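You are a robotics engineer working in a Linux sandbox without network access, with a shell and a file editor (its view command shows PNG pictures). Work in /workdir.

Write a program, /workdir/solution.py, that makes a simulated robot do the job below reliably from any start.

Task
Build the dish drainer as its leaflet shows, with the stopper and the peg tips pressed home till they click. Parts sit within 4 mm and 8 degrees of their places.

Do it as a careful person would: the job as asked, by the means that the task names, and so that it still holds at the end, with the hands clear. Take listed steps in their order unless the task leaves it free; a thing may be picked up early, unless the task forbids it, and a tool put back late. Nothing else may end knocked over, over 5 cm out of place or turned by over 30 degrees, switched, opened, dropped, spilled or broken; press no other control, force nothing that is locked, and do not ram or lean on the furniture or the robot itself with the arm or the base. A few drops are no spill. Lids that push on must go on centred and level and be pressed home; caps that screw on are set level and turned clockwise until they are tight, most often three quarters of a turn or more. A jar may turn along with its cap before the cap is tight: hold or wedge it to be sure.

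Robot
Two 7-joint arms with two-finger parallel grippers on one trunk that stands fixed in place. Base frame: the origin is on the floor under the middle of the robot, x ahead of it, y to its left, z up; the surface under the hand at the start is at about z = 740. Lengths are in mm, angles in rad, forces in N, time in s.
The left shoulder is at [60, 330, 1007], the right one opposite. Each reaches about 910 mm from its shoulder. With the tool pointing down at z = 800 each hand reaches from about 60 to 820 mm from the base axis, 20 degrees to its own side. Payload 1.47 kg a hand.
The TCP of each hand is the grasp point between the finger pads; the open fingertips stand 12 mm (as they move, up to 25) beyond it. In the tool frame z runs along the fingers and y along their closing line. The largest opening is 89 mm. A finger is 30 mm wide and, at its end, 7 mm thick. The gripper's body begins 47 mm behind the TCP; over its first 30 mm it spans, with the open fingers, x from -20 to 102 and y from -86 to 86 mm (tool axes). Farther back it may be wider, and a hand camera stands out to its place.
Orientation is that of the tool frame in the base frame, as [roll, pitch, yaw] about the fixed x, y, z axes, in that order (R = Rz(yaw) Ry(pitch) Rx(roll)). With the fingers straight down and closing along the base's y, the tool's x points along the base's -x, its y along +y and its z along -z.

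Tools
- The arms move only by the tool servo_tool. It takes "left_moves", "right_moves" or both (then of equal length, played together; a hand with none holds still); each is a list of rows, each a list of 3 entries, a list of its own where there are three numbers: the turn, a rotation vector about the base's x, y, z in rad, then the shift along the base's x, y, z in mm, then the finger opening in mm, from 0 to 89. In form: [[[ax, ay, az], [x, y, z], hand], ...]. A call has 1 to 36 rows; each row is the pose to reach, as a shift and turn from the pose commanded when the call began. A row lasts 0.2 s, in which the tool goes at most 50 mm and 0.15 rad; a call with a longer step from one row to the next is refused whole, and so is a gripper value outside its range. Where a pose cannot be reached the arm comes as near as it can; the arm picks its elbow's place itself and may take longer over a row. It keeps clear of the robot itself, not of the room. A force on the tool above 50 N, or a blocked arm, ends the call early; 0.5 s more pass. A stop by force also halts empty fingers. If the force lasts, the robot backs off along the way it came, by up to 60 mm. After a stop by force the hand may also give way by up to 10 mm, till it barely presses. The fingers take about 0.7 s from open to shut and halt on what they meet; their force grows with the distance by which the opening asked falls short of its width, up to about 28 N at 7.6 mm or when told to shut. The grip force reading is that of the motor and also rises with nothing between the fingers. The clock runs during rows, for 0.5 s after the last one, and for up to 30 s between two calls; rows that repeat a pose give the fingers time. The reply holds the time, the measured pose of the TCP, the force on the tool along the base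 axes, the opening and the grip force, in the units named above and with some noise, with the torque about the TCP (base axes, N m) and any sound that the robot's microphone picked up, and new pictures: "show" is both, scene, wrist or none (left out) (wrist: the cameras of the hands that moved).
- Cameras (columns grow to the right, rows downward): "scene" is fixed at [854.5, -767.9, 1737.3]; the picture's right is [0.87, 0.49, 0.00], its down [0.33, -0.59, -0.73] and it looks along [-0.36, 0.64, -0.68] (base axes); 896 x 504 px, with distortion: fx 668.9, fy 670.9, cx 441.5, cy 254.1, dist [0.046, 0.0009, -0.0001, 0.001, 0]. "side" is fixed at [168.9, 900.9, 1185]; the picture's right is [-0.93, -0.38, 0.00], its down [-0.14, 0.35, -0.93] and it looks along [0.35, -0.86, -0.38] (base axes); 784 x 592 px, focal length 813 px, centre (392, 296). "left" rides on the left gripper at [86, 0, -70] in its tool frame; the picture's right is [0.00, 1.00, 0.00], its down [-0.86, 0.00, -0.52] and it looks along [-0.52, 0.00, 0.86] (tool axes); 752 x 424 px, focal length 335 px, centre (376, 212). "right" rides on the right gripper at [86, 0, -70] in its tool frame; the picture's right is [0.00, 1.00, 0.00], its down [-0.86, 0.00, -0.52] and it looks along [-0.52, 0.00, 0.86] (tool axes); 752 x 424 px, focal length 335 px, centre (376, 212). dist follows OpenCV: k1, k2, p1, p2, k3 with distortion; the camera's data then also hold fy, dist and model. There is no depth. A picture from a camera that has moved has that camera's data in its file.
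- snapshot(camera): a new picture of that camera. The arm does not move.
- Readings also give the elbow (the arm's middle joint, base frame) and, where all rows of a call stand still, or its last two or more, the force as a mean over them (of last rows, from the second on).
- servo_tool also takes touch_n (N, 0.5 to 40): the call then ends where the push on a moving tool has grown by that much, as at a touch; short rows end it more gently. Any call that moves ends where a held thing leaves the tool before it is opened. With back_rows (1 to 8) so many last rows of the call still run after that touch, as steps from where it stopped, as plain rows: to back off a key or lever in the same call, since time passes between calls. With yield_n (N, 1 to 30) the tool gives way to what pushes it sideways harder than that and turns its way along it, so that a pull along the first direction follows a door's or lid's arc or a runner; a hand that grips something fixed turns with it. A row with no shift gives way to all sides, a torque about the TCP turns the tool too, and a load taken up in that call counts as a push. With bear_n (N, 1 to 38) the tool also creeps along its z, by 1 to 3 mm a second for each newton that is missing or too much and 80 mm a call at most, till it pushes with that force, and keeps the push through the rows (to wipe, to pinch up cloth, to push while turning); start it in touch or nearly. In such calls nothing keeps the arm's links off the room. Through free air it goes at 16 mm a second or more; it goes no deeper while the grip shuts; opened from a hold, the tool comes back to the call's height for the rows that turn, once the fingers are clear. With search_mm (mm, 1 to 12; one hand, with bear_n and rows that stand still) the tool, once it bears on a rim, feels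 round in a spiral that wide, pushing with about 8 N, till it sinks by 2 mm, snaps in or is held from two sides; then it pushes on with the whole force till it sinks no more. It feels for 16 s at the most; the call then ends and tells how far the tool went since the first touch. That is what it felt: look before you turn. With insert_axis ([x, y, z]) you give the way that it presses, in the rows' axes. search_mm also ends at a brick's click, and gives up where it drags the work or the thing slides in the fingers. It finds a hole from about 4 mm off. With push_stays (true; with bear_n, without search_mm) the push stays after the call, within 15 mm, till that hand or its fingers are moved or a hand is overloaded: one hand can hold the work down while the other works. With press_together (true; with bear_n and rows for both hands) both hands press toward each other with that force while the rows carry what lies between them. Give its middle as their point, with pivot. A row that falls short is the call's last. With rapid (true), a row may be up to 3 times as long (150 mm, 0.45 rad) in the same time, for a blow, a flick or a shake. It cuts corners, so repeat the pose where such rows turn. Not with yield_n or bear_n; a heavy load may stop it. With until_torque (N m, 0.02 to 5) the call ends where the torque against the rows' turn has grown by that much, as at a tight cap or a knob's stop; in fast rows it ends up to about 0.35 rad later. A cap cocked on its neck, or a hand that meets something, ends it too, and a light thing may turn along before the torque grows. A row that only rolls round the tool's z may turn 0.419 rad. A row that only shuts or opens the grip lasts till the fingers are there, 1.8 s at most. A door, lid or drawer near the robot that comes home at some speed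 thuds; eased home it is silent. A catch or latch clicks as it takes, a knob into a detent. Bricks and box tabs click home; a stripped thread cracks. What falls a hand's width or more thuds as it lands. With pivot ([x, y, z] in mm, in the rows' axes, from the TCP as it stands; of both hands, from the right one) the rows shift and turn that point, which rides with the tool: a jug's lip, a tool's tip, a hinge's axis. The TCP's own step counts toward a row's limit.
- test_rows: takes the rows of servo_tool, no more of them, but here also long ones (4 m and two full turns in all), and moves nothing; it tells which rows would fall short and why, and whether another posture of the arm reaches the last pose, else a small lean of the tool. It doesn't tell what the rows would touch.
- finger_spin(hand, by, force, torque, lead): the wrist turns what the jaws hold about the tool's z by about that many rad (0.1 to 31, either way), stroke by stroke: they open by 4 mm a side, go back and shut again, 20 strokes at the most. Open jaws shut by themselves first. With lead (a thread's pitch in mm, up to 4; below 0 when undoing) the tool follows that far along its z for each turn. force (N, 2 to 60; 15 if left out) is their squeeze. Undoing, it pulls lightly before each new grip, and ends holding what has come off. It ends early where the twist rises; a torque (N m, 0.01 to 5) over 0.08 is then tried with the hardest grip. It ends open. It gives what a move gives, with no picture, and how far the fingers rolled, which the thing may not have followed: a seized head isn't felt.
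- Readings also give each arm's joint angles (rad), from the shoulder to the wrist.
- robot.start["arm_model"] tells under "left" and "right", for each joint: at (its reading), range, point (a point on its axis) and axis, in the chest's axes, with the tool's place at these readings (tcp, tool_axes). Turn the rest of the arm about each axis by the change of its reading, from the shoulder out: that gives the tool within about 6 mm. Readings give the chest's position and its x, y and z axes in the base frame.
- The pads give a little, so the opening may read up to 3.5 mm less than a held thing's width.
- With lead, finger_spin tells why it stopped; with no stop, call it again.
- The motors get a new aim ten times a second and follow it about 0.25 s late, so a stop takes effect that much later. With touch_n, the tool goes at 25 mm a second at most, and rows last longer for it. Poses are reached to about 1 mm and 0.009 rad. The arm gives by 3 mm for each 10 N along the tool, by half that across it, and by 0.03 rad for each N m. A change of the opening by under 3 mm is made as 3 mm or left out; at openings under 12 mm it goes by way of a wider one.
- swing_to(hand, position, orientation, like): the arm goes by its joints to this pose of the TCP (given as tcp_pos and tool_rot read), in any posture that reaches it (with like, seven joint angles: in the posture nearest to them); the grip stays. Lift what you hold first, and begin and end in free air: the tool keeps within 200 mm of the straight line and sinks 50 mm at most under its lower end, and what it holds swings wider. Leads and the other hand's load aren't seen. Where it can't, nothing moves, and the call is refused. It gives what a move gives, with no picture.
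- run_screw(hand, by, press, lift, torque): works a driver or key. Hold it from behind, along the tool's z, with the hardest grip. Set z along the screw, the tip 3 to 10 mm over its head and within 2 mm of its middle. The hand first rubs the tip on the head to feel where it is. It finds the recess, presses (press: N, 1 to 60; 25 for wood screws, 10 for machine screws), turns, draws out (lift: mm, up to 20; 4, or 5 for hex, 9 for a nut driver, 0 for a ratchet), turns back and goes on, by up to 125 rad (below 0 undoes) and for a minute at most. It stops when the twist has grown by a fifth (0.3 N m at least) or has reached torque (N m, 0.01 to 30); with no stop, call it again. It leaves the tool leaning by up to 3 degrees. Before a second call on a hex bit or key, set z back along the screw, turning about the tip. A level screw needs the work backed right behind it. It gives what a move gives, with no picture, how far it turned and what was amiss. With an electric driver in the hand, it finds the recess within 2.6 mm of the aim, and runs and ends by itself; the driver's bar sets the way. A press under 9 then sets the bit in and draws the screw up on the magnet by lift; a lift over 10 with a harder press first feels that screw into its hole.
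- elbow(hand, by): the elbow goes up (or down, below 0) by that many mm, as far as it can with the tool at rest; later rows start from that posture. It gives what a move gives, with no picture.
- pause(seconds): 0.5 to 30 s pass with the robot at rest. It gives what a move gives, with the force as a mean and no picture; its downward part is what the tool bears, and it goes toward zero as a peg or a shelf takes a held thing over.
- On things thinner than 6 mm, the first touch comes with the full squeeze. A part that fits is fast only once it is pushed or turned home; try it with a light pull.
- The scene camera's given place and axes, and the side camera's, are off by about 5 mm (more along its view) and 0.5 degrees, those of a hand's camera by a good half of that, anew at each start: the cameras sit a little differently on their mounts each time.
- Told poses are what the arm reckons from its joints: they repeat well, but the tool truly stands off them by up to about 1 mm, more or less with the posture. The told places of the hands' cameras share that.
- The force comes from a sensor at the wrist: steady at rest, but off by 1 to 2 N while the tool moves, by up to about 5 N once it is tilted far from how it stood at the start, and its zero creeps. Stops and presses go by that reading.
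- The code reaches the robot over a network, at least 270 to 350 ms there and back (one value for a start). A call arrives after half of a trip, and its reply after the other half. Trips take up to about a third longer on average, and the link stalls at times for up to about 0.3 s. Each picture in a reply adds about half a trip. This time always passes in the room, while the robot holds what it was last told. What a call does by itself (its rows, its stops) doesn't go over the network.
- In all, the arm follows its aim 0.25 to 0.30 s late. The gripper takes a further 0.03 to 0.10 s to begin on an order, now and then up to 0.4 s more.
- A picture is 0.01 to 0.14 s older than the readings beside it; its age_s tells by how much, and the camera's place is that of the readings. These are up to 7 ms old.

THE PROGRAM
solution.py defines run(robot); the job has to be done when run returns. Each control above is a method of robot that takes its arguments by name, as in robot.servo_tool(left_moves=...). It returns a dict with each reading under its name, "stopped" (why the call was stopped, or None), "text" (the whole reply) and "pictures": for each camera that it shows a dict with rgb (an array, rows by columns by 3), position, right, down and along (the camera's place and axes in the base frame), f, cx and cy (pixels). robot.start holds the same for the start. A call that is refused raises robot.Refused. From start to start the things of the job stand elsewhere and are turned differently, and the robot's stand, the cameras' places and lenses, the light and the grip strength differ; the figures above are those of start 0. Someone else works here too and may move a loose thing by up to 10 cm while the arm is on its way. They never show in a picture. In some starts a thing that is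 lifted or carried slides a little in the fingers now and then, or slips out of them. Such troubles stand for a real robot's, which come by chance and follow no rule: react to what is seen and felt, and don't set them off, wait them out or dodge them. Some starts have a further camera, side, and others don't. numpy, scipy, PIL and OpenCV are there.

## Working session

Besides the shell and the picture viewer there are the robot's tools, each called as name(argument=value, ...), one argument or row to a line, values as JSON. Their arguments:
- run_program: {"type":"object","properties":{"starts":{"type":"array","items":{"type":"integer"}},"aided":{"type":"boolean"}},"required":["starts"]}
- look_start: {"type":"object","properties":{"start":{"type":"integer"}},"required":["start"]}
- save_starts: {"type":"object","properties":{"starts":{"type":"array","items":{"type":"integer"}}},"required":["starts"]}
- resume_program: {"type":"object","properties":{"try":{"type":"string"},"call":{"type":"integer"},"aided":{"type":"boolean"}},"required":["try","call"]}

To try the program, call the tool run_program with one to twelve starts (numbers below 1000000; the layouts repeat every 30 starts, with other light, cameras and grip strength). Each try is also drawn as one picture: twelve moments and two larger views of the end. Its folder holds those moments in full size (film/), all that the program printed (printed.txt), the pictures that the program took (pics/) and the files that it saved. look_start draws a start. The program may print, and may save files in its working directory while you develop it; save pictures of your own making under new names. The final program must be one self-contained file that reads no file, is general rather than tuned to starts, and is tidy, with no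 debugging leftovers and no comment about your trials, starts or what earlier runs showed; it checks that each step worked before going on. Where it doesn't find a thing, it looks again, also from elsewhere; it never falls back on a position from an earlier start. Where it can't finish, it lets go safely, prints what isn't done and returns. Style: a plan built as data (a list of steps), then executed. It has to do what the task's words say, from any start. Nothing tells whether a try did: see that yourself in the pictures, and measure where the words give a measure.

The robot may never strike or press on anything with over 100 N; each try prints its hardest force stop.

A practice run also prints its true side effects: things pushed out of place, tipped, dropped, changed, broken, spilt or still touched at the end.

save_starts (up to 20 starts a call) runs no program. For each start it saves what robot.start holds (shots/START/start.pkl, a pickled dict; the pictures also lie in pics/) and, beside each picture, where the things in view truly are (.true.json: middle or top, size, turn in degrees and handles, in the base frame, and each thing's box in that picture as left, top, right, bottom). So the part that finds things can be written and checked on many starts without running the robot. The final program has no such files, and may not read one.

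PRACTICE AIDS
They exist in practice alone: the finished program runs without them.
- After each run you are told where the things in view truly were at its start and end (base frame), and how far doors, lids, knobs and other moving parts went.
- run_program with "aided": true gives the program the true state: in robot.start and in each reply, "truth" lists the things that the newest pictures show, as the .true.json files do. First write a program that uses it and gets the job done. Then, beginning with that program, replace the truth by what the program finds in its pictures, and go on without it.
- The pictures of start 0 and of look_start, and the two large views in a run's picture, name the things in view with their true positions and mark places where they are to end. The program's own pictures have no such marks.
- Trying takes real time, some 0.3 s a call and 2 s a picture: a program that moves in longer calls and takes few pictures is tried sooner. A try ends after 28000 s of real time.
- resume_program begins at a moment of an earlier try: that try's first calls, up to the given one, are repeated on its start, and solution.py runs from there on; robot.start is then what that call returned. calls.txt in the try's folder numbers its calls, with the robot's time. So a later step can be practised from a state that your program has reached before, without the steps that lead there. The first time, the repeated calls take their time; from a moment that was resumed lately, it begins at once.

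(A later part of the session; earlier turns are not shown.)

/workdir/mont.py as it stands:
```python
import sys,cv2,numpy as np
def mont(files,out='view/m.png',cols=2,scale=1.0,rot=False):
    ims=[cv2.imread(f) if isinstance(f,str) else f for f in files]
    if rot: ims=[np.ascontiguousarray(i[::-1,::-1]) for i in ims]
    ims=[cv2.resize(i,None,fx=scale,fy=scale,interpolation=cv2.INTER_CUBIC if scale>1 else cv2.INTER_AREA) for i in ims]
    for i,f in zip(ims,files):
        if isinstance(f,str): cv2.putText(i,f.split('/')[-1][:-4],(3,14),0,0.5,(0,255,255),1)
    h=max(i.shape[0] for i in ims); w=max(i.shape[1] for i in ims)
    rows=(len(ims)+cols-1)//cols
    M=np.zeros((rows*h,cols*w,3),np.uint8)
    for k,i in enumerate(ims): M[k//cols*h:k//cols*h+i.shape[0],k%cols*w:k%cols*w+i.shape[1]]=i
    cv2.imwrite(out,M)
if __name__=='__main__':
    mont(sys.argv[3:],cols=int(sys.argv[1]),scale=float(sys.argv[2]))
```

View /workdir/view/m.png

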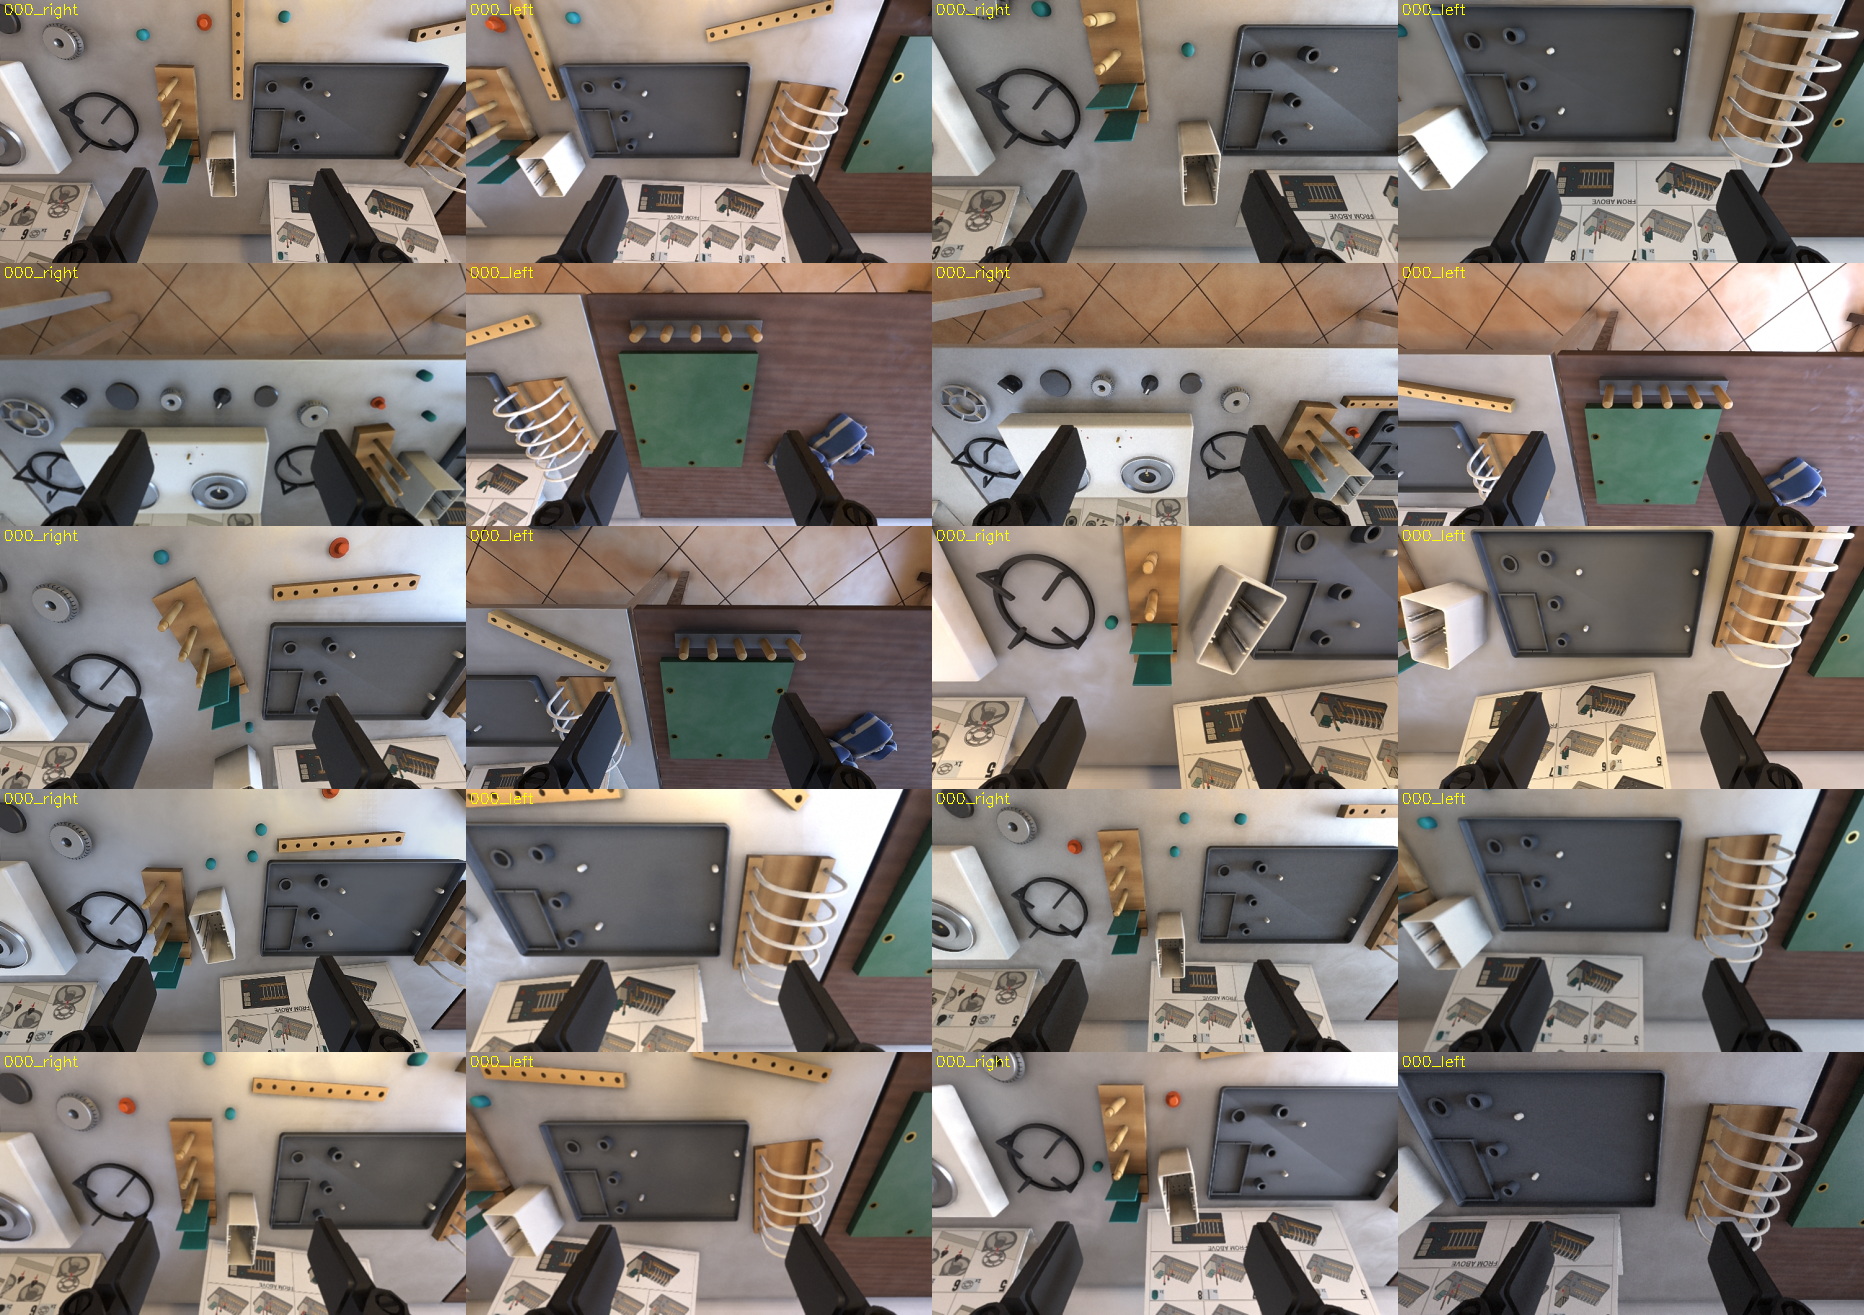

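```bash
cd /workdir; cat > solution.py <<'EOF'
import numpy as np, pickle, json
from scipy.spatial.transform import Rotation as Rot
def down(yaw=0,pitch=0):
    return Rot.from_euler('z',yaw,degrees=True)*Rot.from_euler('y',-pitch,degrees=True)*Rot.from_matrix(np.diag([-1.,1,-1]))
def run(robot):
    st=dict(r=robot.start); log=[]
    def go(h,p,R,op=89,show=None,tag='',**k):
        r=st['r']; p0=np.array(r[h+'_tcp_pos']); R0=Rot.from_euler('xyz',r[h+'_tool_rot'])
        d=np.array(p)-p0; w=(R*R0.inv()).as_rotvec()
        n=int(max(np.linalg.norm(d)/40,np.linalg.norm(w)/0.13))+1
        rows=[[list(w*(i+1)/n),list(d*(i+1)/n),op] for i in range(n)]
        rows+= [rows[-1]]*3
        kw={h+'_moves':rows}; kw.update(k)
        if show: kw['show']=show
        st['r']=r=robot.servo_tool(**kw)
        e=(Rot.from_euler('xyz',r[h+'_tool_rot'])*R.inv()).magnitude()
        print(len(log),tag,h,np.round(p),np.round(np.array(r[h+'_tcp_pos'])-p,1),round(e,4),r['stopped'],np.round(r[h+'_joint angles'],2),r[h+'_opening'],r[h+'_ft_force'])
        log.append((tag,h,r))
        return r
    def look(h,t,dist,yaw,pitch,tag,op=89,off=0):
        R=down(yaw,pitch)
        a=R.apply([-np.sin(np.radians(31-off)),0,np.cos(np.radians(31-off))])
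        return go(h,np.array(t)-a*dist-R.apply([86,0,-70]),R,op,show='wrist',tag=tag)
    go('right',[350,-350,1080],down(-90))
    T=[478,120,750]
    for yaw,pitch,d in [(0,0,330),(45,-20,280),(90,0,330),(90,-30,260),(135,-20,280),(180,0,330),(180,-30,260),(180,-30,380),(225,-20,280),(270,0,330),(270,-30,260),(180,-45,260)]:
        look('left',T,d,yaw,pitch,'tray',off=-5)
    for yaw,pitch,d in [(180,-30,160),(120,-10,200),(90,-10,200),(180,0,200)]:
        look('left',[478,10,760],d,yaw,pitch,'tray')
    look('left',[478,60,760],330,180,0,'tray')
    H=[495,385,800]
    for yaw,pitch,d in [(180,0,280),(180,-30,260),(90,0,280),(90,-30,260),(45,0,280),(0,0,280)]:
        look('left',H,d,yaw,pitch,'hoops')
    look('left',[405,379,800],220,0,10,'hoops')
    for yaw,pitch,d in [(0,-30,200),(90,-30,260),(180,0,260),(180,-30,200)]:
        look('left',[284,254,760],d,yaw,pitch,'rail')
    go('left',[350,400,1050],down(180))
    for op in (60,40,20,0): go('left',[350,400,1050],down(180),op,show='wrist',tag='fing')
    for yaw,pitch,d in [(-90,0,330),(-90,-30,280),(-135,-20,280),(-180,0,330),(-180,-30,260),(-225,-20,280),(-180,-30,380)]:
        look('right',[478,80,750],d,yaw,pitch,'tray',off=-5)
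    for yaw,pitch,d in [(-180,-30,160),(-199,-30,160),(-199,-10,160),(-109,-10,180),(-109,-30,160),(-19,-10,180)]:
        look('right',[502,-124,840],d,yaw,pitch,'holder')
    for yaw,pitch,d in [(0,0,260),(-45,0,260),(-90,0,260),(-135,0,260),(-180,0,260),(-180,-30,260)]:
        look('right',[485,-259,820],d,yaw,pitch,'block')
    for yaw,pitch,d in [(-180,-30,150),(-90,0,150),(0,0,150),(0,20,120)]:
        look('right',[255,-325,750],d,yaw,pitch,'stopper',off=-8)
    go('right',[270,-200,860],down(-20))
    for yaw,pitch,d in [(0,15,130),(0,-10,150)]:
        look('right',[360,-154,750],d,yaw,pitch,'tip',off=-8)
    go('right',[280,-230,830],down(0))
    for op in (89,50,18,0):
        go('right',[280,-230,775],down(0),op)
        r=go('right',[280,-230,745],down(0),op,touch_n=3,tag='touch')
        print(r['text'] if op==89 else '')
    go('right',[280,-230,850],down(0))
    pickle.dump(log,open('log.pkl','wb'))
EOF
```

```text
(no output)
```

run_program(
  starts=[0],
)

```text
start 0: the program ran to its end; ended at 195 s after 70 calls; force stops 0; side effects: none; picture: runs/005_start0/film.png
truly, at the start (base frame, mm): bamboo rail middle [284.0, 254.0, 750.0], turned -93.0 degrees; bamboo rail middle [276.0, -55.0, 750.0], turned -104.0 degrees; plate hoop middle [405.0, 379.0, 794.0], turned 4.0 degrees; plate hoop middle [441.0, 381.0, 794.0], turned 4.0 degrees; plate hoop middle [477.0, 384.0, 794.0], turned 4.0 degrees; plate hoop middle [513.0, 387.0, 794.0], turned 4.0 degrees; plate hoop middle [549.0, 389.0, 794.0], turned 4.0 degrees; plate hoop middle [585.0, 392.0, 794.0], turned 4.0 degrees; glass peg middle [485.0, -259.0, 801.0], turned 93.0 degrees; glass peg middle [440.0, -261.0, 801.0], turned 93.0 degrees; glass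 peg middle [395.0, -264.0, 801.0], turned 93.0 degrees; cream cutlery holder middle [502.0, -124.0, 790.0], turned -109.0 degrees; divider middle [529.0, -257.0, 800.0], turned -87.0 degrees; divider middle [574.0, -255.0, 800.0], turned -87.0 degrees; peg tip middle [358.0, -327.0, 750.0], turned -158.0 degrees; peg tip middle [360.0, -154.0, 750.0], turned -176.0 degrees
truly, at the end (base frame, mm): bamboo rail middle [284.0, 254.0, 750.0], turned -93.0 degrees; bamboo rail middle [276.0, -55.0, 750.0], turned -104.0 degrees; plate hoop middle [405.0, 379.0, 794.0], turned 4.0 degrees; plate hoop middle [441.0, 381.0, 794.0], turned 4.0 degrees; plate hoop middle [477.0, 384.0, 794.0], turned 4.0 degrees; plate hoop middle [513.0, 387.0, 794.0], turned 4.0 degrees; plate hoop middle [549.0, 389.0, 794.0], turned 4.0 degrees; plate hoop middle [585.0, 392.0, 794.0], turned 4.0 degrees; glass peg middle [485.0, -259.0, 801.0], turned 93.0 degrees; glass peg middle [440.0, -261.0, 801.0], turned 93.0 degrees; glass peg middle [395.0, -264.0, 801.0], turned 93.0 degrees; cream cutlery holder middle [502.0, -124.0, 790.0], turned -109.0 degrees; divider middle [529.0, -257.0, 800.0], turned -87.0 degrees; divider middle [574.0, -255.0, 800.0], turned -87.0 degrees; peg tip middle [358.0, -327.0, 750.0], turned -158.0 degrees; peg tip middle [360.0, -154.0, 750.0], turned -176.0 degrees
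6 stopped in row 2 (right hand): the force on the tool changed by as much as was asked; the commanded pose now lies on the row's line, as far along as the tool got [ 1.58 -1.56 -1.61  2.92 -1.6   1.55 -1.79] 88.8 [0.1, -0.2, 0.9]
t: 182.5
left_tcp_pos: [349.4, 400.1, 1050.1]
left_tool_rot: [-3.142, -0.005, 0.0]
left_ft_force: [0.0, 0.1, -0.1]
left_wrist_torque: [-0.01, -0.01, 0.0]
left_opening: 0.0
left_finger_force: 22.7
left_joint angles: [-2.278, 0.939, 2.445, 2.318, -0.548, 1.62, 0.372]
left_elbow: [-53.0, 514.0, 1211.9]
right_tcp_pos: [280.2, -230.5, 752.4]
right_tool_rot: [3.142, 0.0, -3.136]
right_ft_force: [0.1, -0.2, 0.9]
right_wrist_torque: [-0.01, 0.03, 0.0]
right_opening: 88.8
right_finger_force: 0.1
right_joint angles: [1.581, -1.555, -1.607, 2.916, -1.604, 1.548, -1.791]
right_elbow: [114.8, -622.1, 1010.2]
right joints allow a turn about the tool's z of: [4.887, -1.222]
chest position: [0.0, -0.0, 1007.1]
chest axes: [[1.0, 0.0, 0.0], [0.0, 1.0, 0.0], [0.0, 0.0, 1.0]]
stopped in row 2 (right hand): the force on the tool changed by as much as was asked; the commanded pose now lies on the row's line, as far along as the tool got
63  right [ 280 -230  775] [-0.1  0.  -0.4] 0.0036 None [ 1.58 -1.56 -1.5   2.92 -1.5   1.57 -1.79] 50.2 [0.2, 0.3, -0.1]
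64 touch right [ 280 -230  745] [ 0.  -0.3 18. ] 0.0056 stopped in row 1 (right hand): the force on the tool changed by as much as was asked; the commanded pose now lies on the row's line, as far along as the tool got [ 1.58 -1.54 -1.55  2.92 -1.55  1.54 -1.78] 50.2 [0.0, -0.5, 1.7]

65  right [ 280 -230  775] [-0.2 -0.2 -0.4] 0.0036 None [ 1.58 -1.54 -1.5   2.92 -1.49  1.56 -1.79] 18.2 [0.1, 0.3, -0.5]
66 touch right [ 280 -230  745] [-0.1  0.5 20.4] 0.0036 stopped in row 1 (right hand): the force on the tool changed by as much as was asked; the commanded pose now lies on the row's line, as far along as the tool got [ 1.58 -1.53 -1.54  2.92 -1.53  1.53 -1.79] 18.2 [0.2, 0.6, 0.8]

67  right [ 280 -230  775] [-0.5 -0.4 -0.3] 0.0056 None [ 1.58 -1.53 -1.49  2.92 -1.49  1.55 -1.78] 0.0 [-0.1, 0.3, -0.4]
68 touch right [ 280 -230  745] [ 0.3 -0.4 19.3] 0.0056 stopped in row 1 (right hand): the force on the tool changed by as much as was asked; the commanded pose now lies on the row's line, as far along as the tool got [ 1.58 -1.51 -1.54  2.92 -1.53  1.52 -1.78] 0.0 [0.2, 0.1, 0.7]

69  right [ 280 -230  850] [-0.2  0.2 -0.3] 0.0071 None [ 1.62 -1.54 -1.16  2.85 -1.16  1.66 -1.78] 88.8 [0.0, 0.1, -0.4]
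```

```bash
cd /workdir; ls runs/005_start0 | head; head -63 runs/005_start0/printed.txt | cut -c1-150; python3 -c "
import pickle,numpy as np
from scipy.spatial.transform import Rotation as Rot
log=pickle.load(open('runs/005_start0/log.pkl','rb'))
for i,(tag,h,r) in enumerate(log):
    if h in r['pictures'] and i%3==0:
        p=r['pictures'][h]; R=Rot.from_euler('xyz',r[h+'_tool_rot']).as_matrix()
        C=R.T@np.array([p['right'],p['down'],p['along']]).T
        print(i,h,np.round(R.T@(p['position']-r[h+'_tcp_pos']),1),np.round(C[:,2],4),np.round(C[:,0],4))
"
```

```text
calls.txt
film
film.png
log.pkl
pics
printed.txt
solution.py
0  right [ 350 -350 1080] [ 0.  -0.5 -0.1] 0.0033 None [ 0.49 -0.7  -0.38  2.27 -0.24  1.54 -1.37] 88.8 [-0.1, -0.1, 0.1]
1 tray left [370. 120. 947.] [-0.1  0.   0.4] 0.0006 None [-1.29  0.71  2.07  2.36 -0.65  1.24 -2.  ] 88.8 [0.2, 0.0, 0.1]
2 tray left [464. 106. 924.] [ 0.5 -0.6 -0.2] 0.003 None [-0.92  0.62  1.47  2.02 -0.3   1.15 -1.65] 88.8 [0.0, -1.2, 1.0]
3 tray left [478.  12. 947.] [0.  0.2 0. ] 0.0026 None [-0.32  0.4   1.11  1.84 -0.38  1.15 -0.65] 88.8 [0.0, 0.0, 0.3]
4 tray left [478. 132. 905.] [-0.1 -0.5  0. ] 0.0051 None [-1.32  0.5   1.64  2.37  0.01  0.65 -1.3 ] 88.8 [-0.1, -1.2, 1.0]
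5 tray left [492. 106. 924.] [0.2 0.8 0.1] 0.0068 None [-1.66  0.16  2.11  2.38 -0.02  0.52 -0.33] 88.8 [-0.4, 0.2, 0.2]
6 tray left [586. 120. 947.] [ 0.  -1.  -0.3] 0.0026 None [-1.96 -0.54  2.14  1.64  0.48  1.23  0.08] 88.8 [-0.1, 0.0, 0.1]
7 tray left [466. 120. 905.] [-0.5  0.4  0. ] 0.0034 None [-0.56 -0.39  1.16  2.62  0.21  0.26  0.46] 88.8 [-0.5, 0.9, -1.2]
8 tray left [ 478.  120. 1024.] [0.4 0.5 0.1] 0.0032 None [-0.38 -0.52  0.86  2.39  0.24  0.65  0.33] 88.8 [-0.4, 1.1, -1.3]
9 tray left [492. 134. 924.] [-0.5 -0.7 -0.1] 0.0034 None [-1.09 -0.49  1.55  2.21  0.21  0.85  1.13] 88.8 [0.0, 0.8, -0.9]
10 tray left [478. 228. 947.] [-0.   0.8 -0.1] 0.0016 None [-1.14 -0.42  1.26  2.2   0.44  1.11  1.46] 88.8 [-0.1, -0.1, 0.1]
11 tray left [478. 108. 905.] [ 0.  -0.4  0.1] 0.0037 None [-1.41 -0.83  1.8   1.83  0.33  1.34  1.85] 88.8 [0.1, 0.8, -1.4]
12 tray left [426. 120. 896.] [0.8 0.  0.6] 0.0021 None [-0.48 -0.6   1.2   2.87 -0.12 -0.08  0.95] 88.8 [-0.3, 1.2, -2.0]
13 tray left [441.  10. 816.] [-0.5 -0.3 -0.2] 0.0041 None [-1.25 -0.45  2.06  2.45 -0.11  0.13  1.02] 88.8 [-0.7, 1.3, -1.0]
14 tray left [478.  11. 863.] [-0.2  0.1 -0. ] 0.0059 None [-2.03 -0.24  2.65  2.14  0.31  0.64 -0.64] 88.8 [0.0, 0.0, 0.5]
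15 tray left [478.  11. 863.] [ 0.3 -0.4  0.1] 0.0094 None [-2.05 -0.29  2.63  2.06  0.4   0.77 -1.24] 88.8 [-0.1, -0.4, 0.9]
16 tray left [495.  10. 861.] [-0.1  0.5 -0.7] 0.0034 None [-1.81 -0.47  2.36  1.9   0.4   0.94  0.36] 88.8 [-0.2, 0.2, 0.2]
17 tray left [562.  60. 973.] [ 0.1 -0.3  0.3] 0.0063 None [-1.97 -0.46  2.29  1.58  0.36  1.27  0.26] 88.8 [0.0, 0.1, 0.0]
18 hoops left [553. 385. 970.] [-0.   0.6  0.2] 0.0059 None [-2.19 -0.19  2.01  1.92  0.18  1.14 -0.25] 88.8 [-0.3, 0.1, 0.3]
19 hoops left [460. 385. 956.] [-0.1 -0.4 -0.5] 0.0065 None [-2.57  0.69  2.35  2.72 -0.77  0.51  0.38] 88.8 [-0.5, 1.0, -1.0]
20 hoops left [495. 327. 970.] [-0.4  0.5  0.5] 0.0066 None [-1.66  0.56  1.87  2.13 -0.57  1.25 -1.1 ] 88.8 [0.0, 0.2, 0.2]
21 hoops left [495. 420. 956.] [-0.2 -0.4 -0.9] 0.0036 None [-1.75  0.96  1.67  2.01 -0.45  1.31 -1.44] 88.8 [-0.1, -1.0, 1.2]
22 hoops left [454. 344. 970.] [ 0.3 -0.   0.5] 0.003 None [-1.73  0.84  2.    2.23 -0.76  1.41 -1.75] 88.8 [-0.4, 0.2, 0.3]
23 hoops left [437. 385. 970.] [ 0.3 -0.4 -0. ] 0.0044 None [-1.75  1.07  2.03  2.25 -0.9   1.57 -2.52] 88.8 [-0.1, 0.2, 0.4]
24 hoops left [358. 379. 912.] [0.1 0.1 0.4] 0.0039 None [-2.13  1.35  2.14  2.74 -1.08  1.44 -2.46] 88.8 [-0.4, 0.6, -0.2]
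25 rail left [320. 254. 856.] [-0.7  0.8 -0.6] 0.0021 None [-1.37  0.95  1.69  2.4  -0.62  1.52 -2.26] 88.8 [0.1, -1.4, 0.5]
26 rail left [284. 289. 916.] [ 1.1 -0.5  0.4] 0.0023 None [-2.49  1.23  2.2   2.88 -0.38  1.19 -1.28] 88.8 [0.0, -1.1, 1.2]
27 rail left [332. 254. 913.] [-0.5  0.1  0.1] 0.0072 None [-2.39  0.68  2.68  2.74 -0.33  1.05  0.56] 88.8 [-0.5, 0.1, 0.1]
28 rail left [248. 254. 856.] [34.5  0.  23.6] 0.2197 None [-2.41  1.21  2.73  3.14 -0.66  1.    0.84] 88.8 [-0.4, 0.8, -0.7]
29  left [ 350  400 1050] [ 0.4 -0.2  0.4] 0.005 None [-2.27  0.94  2.44  2.32 -0.55  1.62  0.38] 88.8 [-0.4, 0.1, -0.1]
30 fing left [ 350  400 1050] [ 0.   0.  -0.9] 0.0047 None [-2.26  0.94  2.43  2.31 -0.55  1.62  0.38] 60.1 [-0.3, -0.3, 0.2]
31 fing left [ 350  400 1050] [0.3 0.1 0.1] 0.0047 None [-2.26  0.94  2.44  2.31 -0.55  1.63  0.38] 39.9 [-0.4, 0.2, 0.1]
32 fing left [ 350  400 1050] [ 0.2 -0.1  0.1] 0.0086 None [-2.26  0.94  2.44  2.31 -0.55  1.62  0.38] 20.1 [-0.4, 0.0, 0.1]
33 fing left [ 350  400 1050] [-0.7  0.7  0.5] 0.005 None [-2.27  0.95  2.44  2.32 -0.55  1.62  0.38] 0.0 [-0.2, 0.1, 0.1]
34 tray right [478. 188. 947.] [ 0.3 -0.2  0.3] 0.0067 None [ 0.89  0.76  0.    1.   -0.    1.38 -0.67] 88.8 [-0.1, 0.0, 0.3]
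35 tray right [478.  70. 925.] [-0.1  0.1 -0.1] 0.0028 None [ 0.49  0.22  0.18  2.02  0.62  0.66 -1.37] 88.8 [0.0, -0.1, -0.1]
36 tray right [492.  94. 924.] [0.5 0.2 0.4] 0.006 None [ 0.84  0.27 -0.07  1.95  0.04  0.57 -0.04] 88.8 [0.1, -0.3, 0.2]
37 tray right [586.  80. 947.] [-0.8  0.3 -0.3] 0.005 None [ 0.79  0.76 -0.24  1.01  0.16  1.38  0.59] 88.8 [-0.1, 0.1, 0.0]
38 tray right [466.  80. 905.] [ 0.  -0.2 -0.4] 0.0069 None [ 1.33  0.27 -0.48  2.06 -0.52  0.57  1.3 ] 88.8 [0.0, -0.3, 0.4]
39 tray right [492.  66. 924.] [-0.1 -0.   0.4] 0.004 None [ 1.25  0.48 -0.48  1.61 -0.14  1.12  1.67] 88.8 [0.0, 0.0, 0.2]
40 tray right [ 478.   80. 1024.] [0.3 0.  0.1] 0.0046 None [ 1.3   0.14 -0.43  1.86 -0.46  0.86  1.14] 88.8 [0.2, -0.4, 0.4]
41 holder right [ 465. -124.  896.] [-0.2  0.1  0.2] 0.0053 None [ 1.12 -0.18 -0.63  2.56 -0.96  0.41  1.31] 88.8 [0.2, -0.2, 0.3]
42 holder right [ 467. -112.  896.] [-0.1 -0.4 -0.5] 0.0061 None [ 1.14 -0.08 -0.53  2.44 -0.85  0.62  1.61] 88.8 [0.0, -0.4, 0.4]
43 holder right [ 488. -119.  906.] [ 0.1  0.4 -0.3] 0.0081 None [ 1.12  0.03 -0.61  2.24 -0.17  0.77  0.96] 88.8 [0.2, 0.1, 0.3]
44 holder right [ 499. -132.  924.] [0.8 0.1 0.2] 0.0036 None [ 1.    0.02 -0.63  2.18  0.19  0.84 -0.98] 88.8 [0.2, 0.1, 0.3]
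45 holder right [ 490. -159.  896.] [-0.7 -0.2 -0.3] 0.0067 None [ 1.09 -0.1  -0.83  2.44  0.69  0.58 -1.54] 88.8 [0.1, -0.1, 0.2]
46 holder right [ 510. -127.  924.] [ 0.  -0.3  0.1] 0.0055 None [ 1.05  0.29 -0.75  1.86  0.32  1.23 -2.63] 88.8 [-0.2, 0.1, 0.4]
47 block right [ 437. -259.  973.] [0.3 0.4 0.4] 0.0069 None [ 1.03 -0.4  -0.75  2.31 -0.3   1.16 -2.69] 88.8 [0.2, 0.1, 0.3]
48 block right [ 451. -225.  973.] [-0.2  0.   0.5] 0.0052 None [ 0.94 -0.27 -0.62  2.25 -0.17  1.12 -1.96] 88.8 [0.0, 0.0, 0.3]
49 block right [ 485. -211.  973.] [-0.2 -0.1 -0.8] 0.0026 None [ 0.86 -0.11 -0.56  2.13 -0.06  1.11 -1.25] 88.8 [0.2, -0.1, 0.3]
50 block right [ 519. -225.  973.] [ 0.8 -0.4 -0.2] 0.0064 None [ 0.78  0.01 -0.56  2.02  0.    1.12 -0.56] 88.8 [0.0, 0.2, 0.2]
51 block right [ 533. -259.  973.] [-0.5  0.6  0.6] 0.0103 None [ 0.72  0.03 -0.58  1.99  0.02  1.13  0.13] 88.8 [0.0, 0.1, 0.1]
52 block right [ 450. -259.  976.] [-0.1 -0.2 -0.3] 0.0034 None [ 0.58 -0.62 -0.38  2.72 -0.63  0.56  0.68] 88.8 [0.5, -0.1, 0.1]
53 stopper right [ 239. -325.  795.] [95.5 29.8 82.6] 0.0039 None [ 0.99 -1.79 -1.13  3.16 -1.57  1.49  0.98] 88.8 [0.0, 0.1, 0.0]
54 stopper right [ 255. -317.  797.] [ 0.  -0.4  0. ] 0.0042 None [ 0.98 -1.58 -1.34  3.07 -1.34  1.59 -0.66] 88.8 [0.3, 0.2, 0.0]
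55 stopper right [ 247. -325.  797.] [ 0.3  0.1 -0.4] 0.0097 None [ 0.91 -1.7  -1.36  3.1  -1.37  1.7  -2.26] 88.8 [0.1, 0.2, 0.0]
56 stopper right [ 257. -325.  775.] [-6.1  0.4 16.6] 0.2701 None [ 0.83 -2.   -1.52  3.16 -1.57  1.94 -2.31] 88.8 [0.3, 0.0, -0.1]
57  right [ 270 -200  860] [-0.2 -0.4  0.3] 0.0006 None [ 1.78 -1.54 -1.13  2.82 -1.14  1.68 -1.3 ] 88.8 [0.4, 0.2, 0.0]
58 tip right [ 356. -154.  781.] [ 0.1 -0.2 -0.2] 0.0047 None [ 2.   -1.45 -1.52  2.74 -1.74  1.49 -1.52] 88.8 [0.3, 0.0, 0.3]
59 tip right [ 360. -154.  797.] [0.4 1.  0.1] 0.0072 None [ 2.11 -1.51 -1.48  2.42 -1.29  1.61 -1.74] 88.8 [0.0, 0.3, -0.2]
60  right [ 280 -230  830] [-0.4 -0.6 -0.8] 0.0039 None [ 1.61 -1.59 -1.25  2.88 -1.26  1.67 -1.77] 88.8 [0.1, 0.3, -0.1]
61  right [ 280 -230  775] [0.1 0.6 0.5] 0.0039 None [ 1.59 -1.57 -1.5   2.92 -1.5   1.59 -1.78] 88.8 [0.4, 0.3, 0.2]
62 touch right [ 280 -230  745] [ 0.2 -0.5  7.4] 0.0056 stopped in row 2 (right hand): the force on the tool changed by as much as was asked; the comm
3 left [ 86.   -1.  -69.7] [-5.175e-01  7.000e-04  8.557e-01] [-0.0013  1.     -0.0015]
6 left [ 87.1  -0.3 -69.8] [-5.190e-01 -7.000e-04  8.548e-01] [-1.6e-03  1.0e+00 -1.0e-04]
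9 left [ 86.8   0.4 -69.3] [-5.176e-01 -5.000e-04  8.557e-01] [-1.4e-03  1.0e+00 -2.0e-04]
12 left [ 86.5  -0.5 -69.4] [-5.178e-01  4.000e-04  8.555e-01] [-8.e-04  1.e+00 -1.e-03]
15 left [ 86.2  -0.7 -69.7] [-0.518   0.0009  0.8553] [-9.0e-04  1.0e+00 -1.7e-03]
18 left [ 87.2  -0.2 -69.6] [-5.177e-01 -4.000e-04  8.556e-01] [-1.7e-03  1.0e+00 -5.0e-04]
21 left [ 85.7  -0.8 -70. ] [-5.166e-01  5.000e-04  8.562e-01] [-0.0014  1.     -0.0014]
24 left [ 85.7   0.5 -69.4] [-0.5171 -0.001   0.856 ] [-1.5e-03  1.0e+00  3.0e-04]
27 left [ 87.   -0.3 -69.8] [-5.186e-01 -1.000e-04  8.550e-01] [-7.e-04  1.e+00 -3.e-04]
30 left [ 87.2  -0.3 -69.9] [-0.518  -0.0011  0.8554] [-2.1e-03  1.0e+00  1.0e-04]
33 left [ 87.    0.2 -69.6] [-0.5183 -0.0016  0.8552] [-1.8e-03  1.0e+00  7.0e-04]
36 right [ 86.4   0.2 -70.5] [-5.178e-01 -3.000e-04  8.556e-01] [-1.e-03  1.e+00 -3.e-04]
39 right [ 86.8  -0.  -70.7] [-5.171e-01  7.000e-04  8.560e-01] [-9.0e-04  1.0e+00 -1.4e-03]
42 right [ 86.9  -0.  -70.4] [-5.185e-01  6.000e-04  8.551e-01] [-1.0000e-03  1.0001e+00 -1.3000e-03]
45 right [ 86.3   0.2 -70.6] [-0.5169 -0.0018  0.8561] [-0.0013  1.0001  0.0013]
48 right [ 85.9  -0.1 -70.4] [-5.169e-01 -1.000e-04  8.561e-01] [-6.e-04  1.e+00 -3.e-04]
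51 right [ 86.3   0.2 -70.9] [-5.180e-01 -5.000e-04  8.553e-01] [-1.5e-03  1.0e+00 -4.0e-04]
54 right [ 85.8   0.4 -70.4] [-0.5178 -0.0017  0.8556] [-0.0017  1.      0.001 ]
```

```bash
cd /workdir; mkdir -p data; cp runs/005_start0/log.pkl data/cal0.pkl; cat > dev.py <<'EOF'
import pickle,numpy as np,cv2
from scipy.spatial.transform import Rotation as Rot
from mont import mont
np.set_printoptions(suppress=True,precision=3,linewidth=170)
def camof(p): return np.array(p['position'],float),np.array([p['right'],p['down'],p['along']],float).T
def proj(p,X,cam=None):
    c,R=cam or camof(p); q=(np.asarray(X,float)-c)@R
    return np.stack([p['cx']+p['f']*q[...,0]/q[...,2],p['cy']+p['f']*q[...,1]/q[...,2]],-1)
def back(p,uv,z,cam=None):
    c,R=cam or camof(p); d=R@np.array([(uv[0]-p['cx'])/p['f'],(uv[1]-p['cy'])/p['f'],1]); return c+d*(z-c[2])/d[2]
def ortho(p,x0,x1,y0,y1,z,s=3,cam=None,grid=10,gamma=1):
    xs=np.arange(x0,x1,1/s); ys=np.arange(y0,y1,1/s)
    X=np.stack(np.broadcast_arrays(xs[:,None],ys[None],z),-1)
    uv=proj(p,X,cam).astype(np.float32)
    im=cv2.remap(p['rgb'][...,::-1].copy(),uv[...,0]-.5,uv[...,1]-.5,cv2.INTER_CUBIC)
    im=(255*(im/255.)**gamma).astype(np.uint8)
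    if grid:
        for x in range(int(np.ceil(x0/grid)*grid),int(x1),grid):
            cv2.line(im,(0,int((x-x0)*s)),(8,int((x-x0)*s)),(0,255,255),1)
            if x%(2*grid)==0: cv2.putText(im,str(x),(9,int((x-x0)*s)+4),0,.35,(0,255,255),1)
        for y in range(int(np.ceil(y0/grid)*grid),int(y1),grid):
            cv2.line(im,(int((y-y0)*s),0),(int((y-y0)*s),8),(0,255,255),1)
            if y%(2*grid)==0: cv2.putText(im,str(y),(int((y-y0)*s)-9,20),0,.35,(0,255,255),1)
    return im
def crop(p,X,w,h,s,gamma=1):
    u,v=proj(p,X); M=np.array([[s,0,w/2-s*u],[0,s,h/2-s*v]])
    im=cv2.warpAffine(p['rgb'][...,::-1].copy(),M,(w,h),flags=cv2.INTER_CUBIC)
    return (255*(im/255.)**gamma).astype(np.uint8)
def loadcal():
    log=pickle.load(open('data/cal0.pkl','rb'))
    return log,{i:r['pictures'][h] for i,(t,h,r) in enumerate(log) if h in r['pictures']}
EOF
python3 -c "
from dev import *
log,P=loadcal()
a=ortho(P[7],350,610,-80,320,760,3.5,gamma=.6)
b=[crop(P[13],[478,-10,760],900,600,2.2,.55),crop(P[16],[478,-10,760],900,600,2.6,.55)]
mont([a],out='view/m.png',cols=1)
mont(b,out='view/m2.png',cols=2)
"
```

```text
(no output)
```

View /workdir/view/m.png

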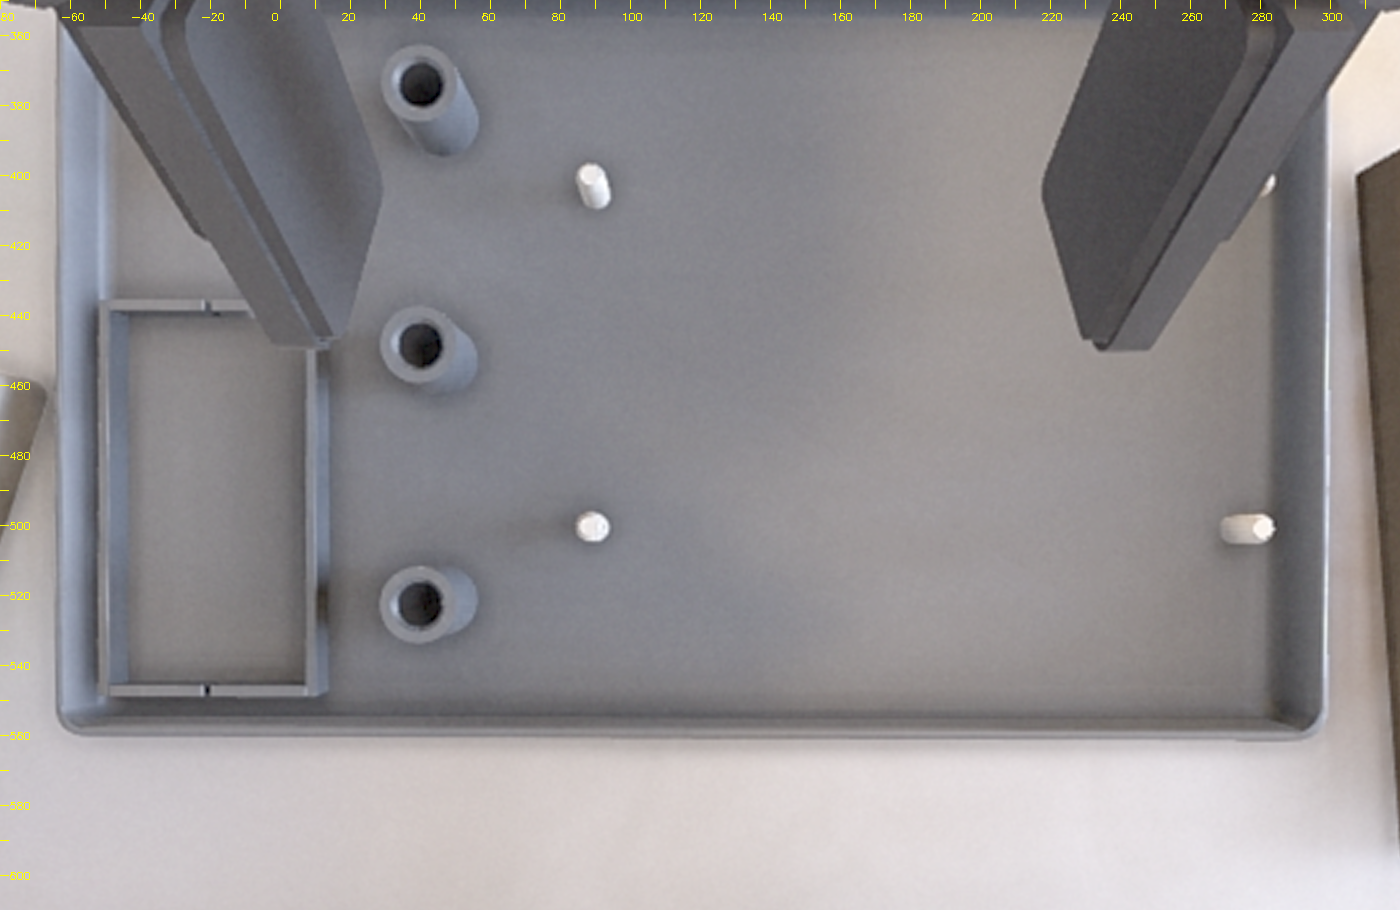

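View /workdir/view/m2.png

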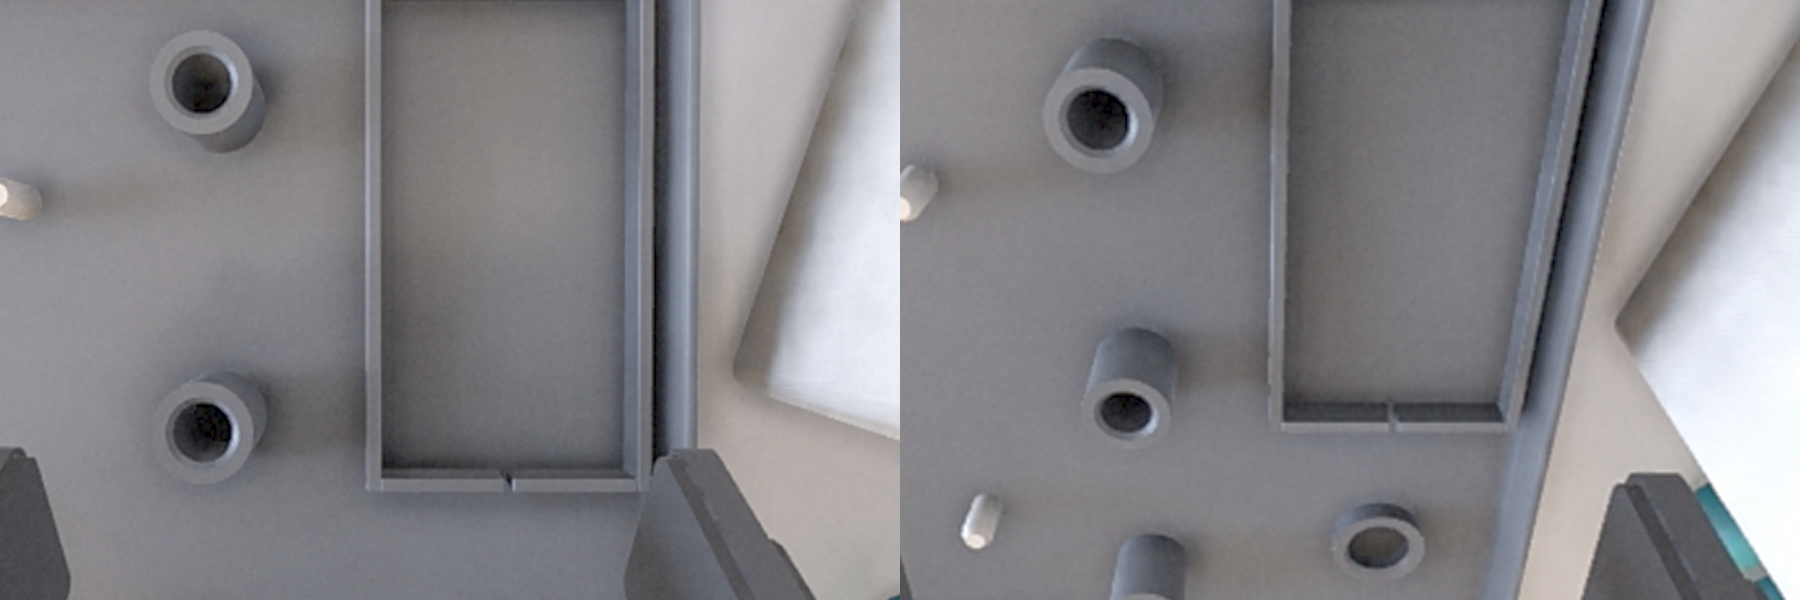

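```bash
cd /workdir; python3 -c "
from dev import *
log,P=loadcal()
b=[crop(P[41],[502,-124,840],640,480,1.6,1.4),crop(P[43],[502,-124,840],640,480,1.8,1.4),crop(P[44],[502,-124,840],640,480,1.8,1.4),
crop(P[55],[255,-325,750],640,480,4),crop(P[56],[255,-325,750],640,480,4),crop(P[58],[360,-154,750],640,480,5),
crop(P[49],[485,-259,820],640,480,1.8),crop(P[24],[405,379,800],640,480,2),crop(P[20],[495,385,800],640,480,1.8)]
mont(b,out='view/m.png',cols=3)
"
```

```text
(no output)
```

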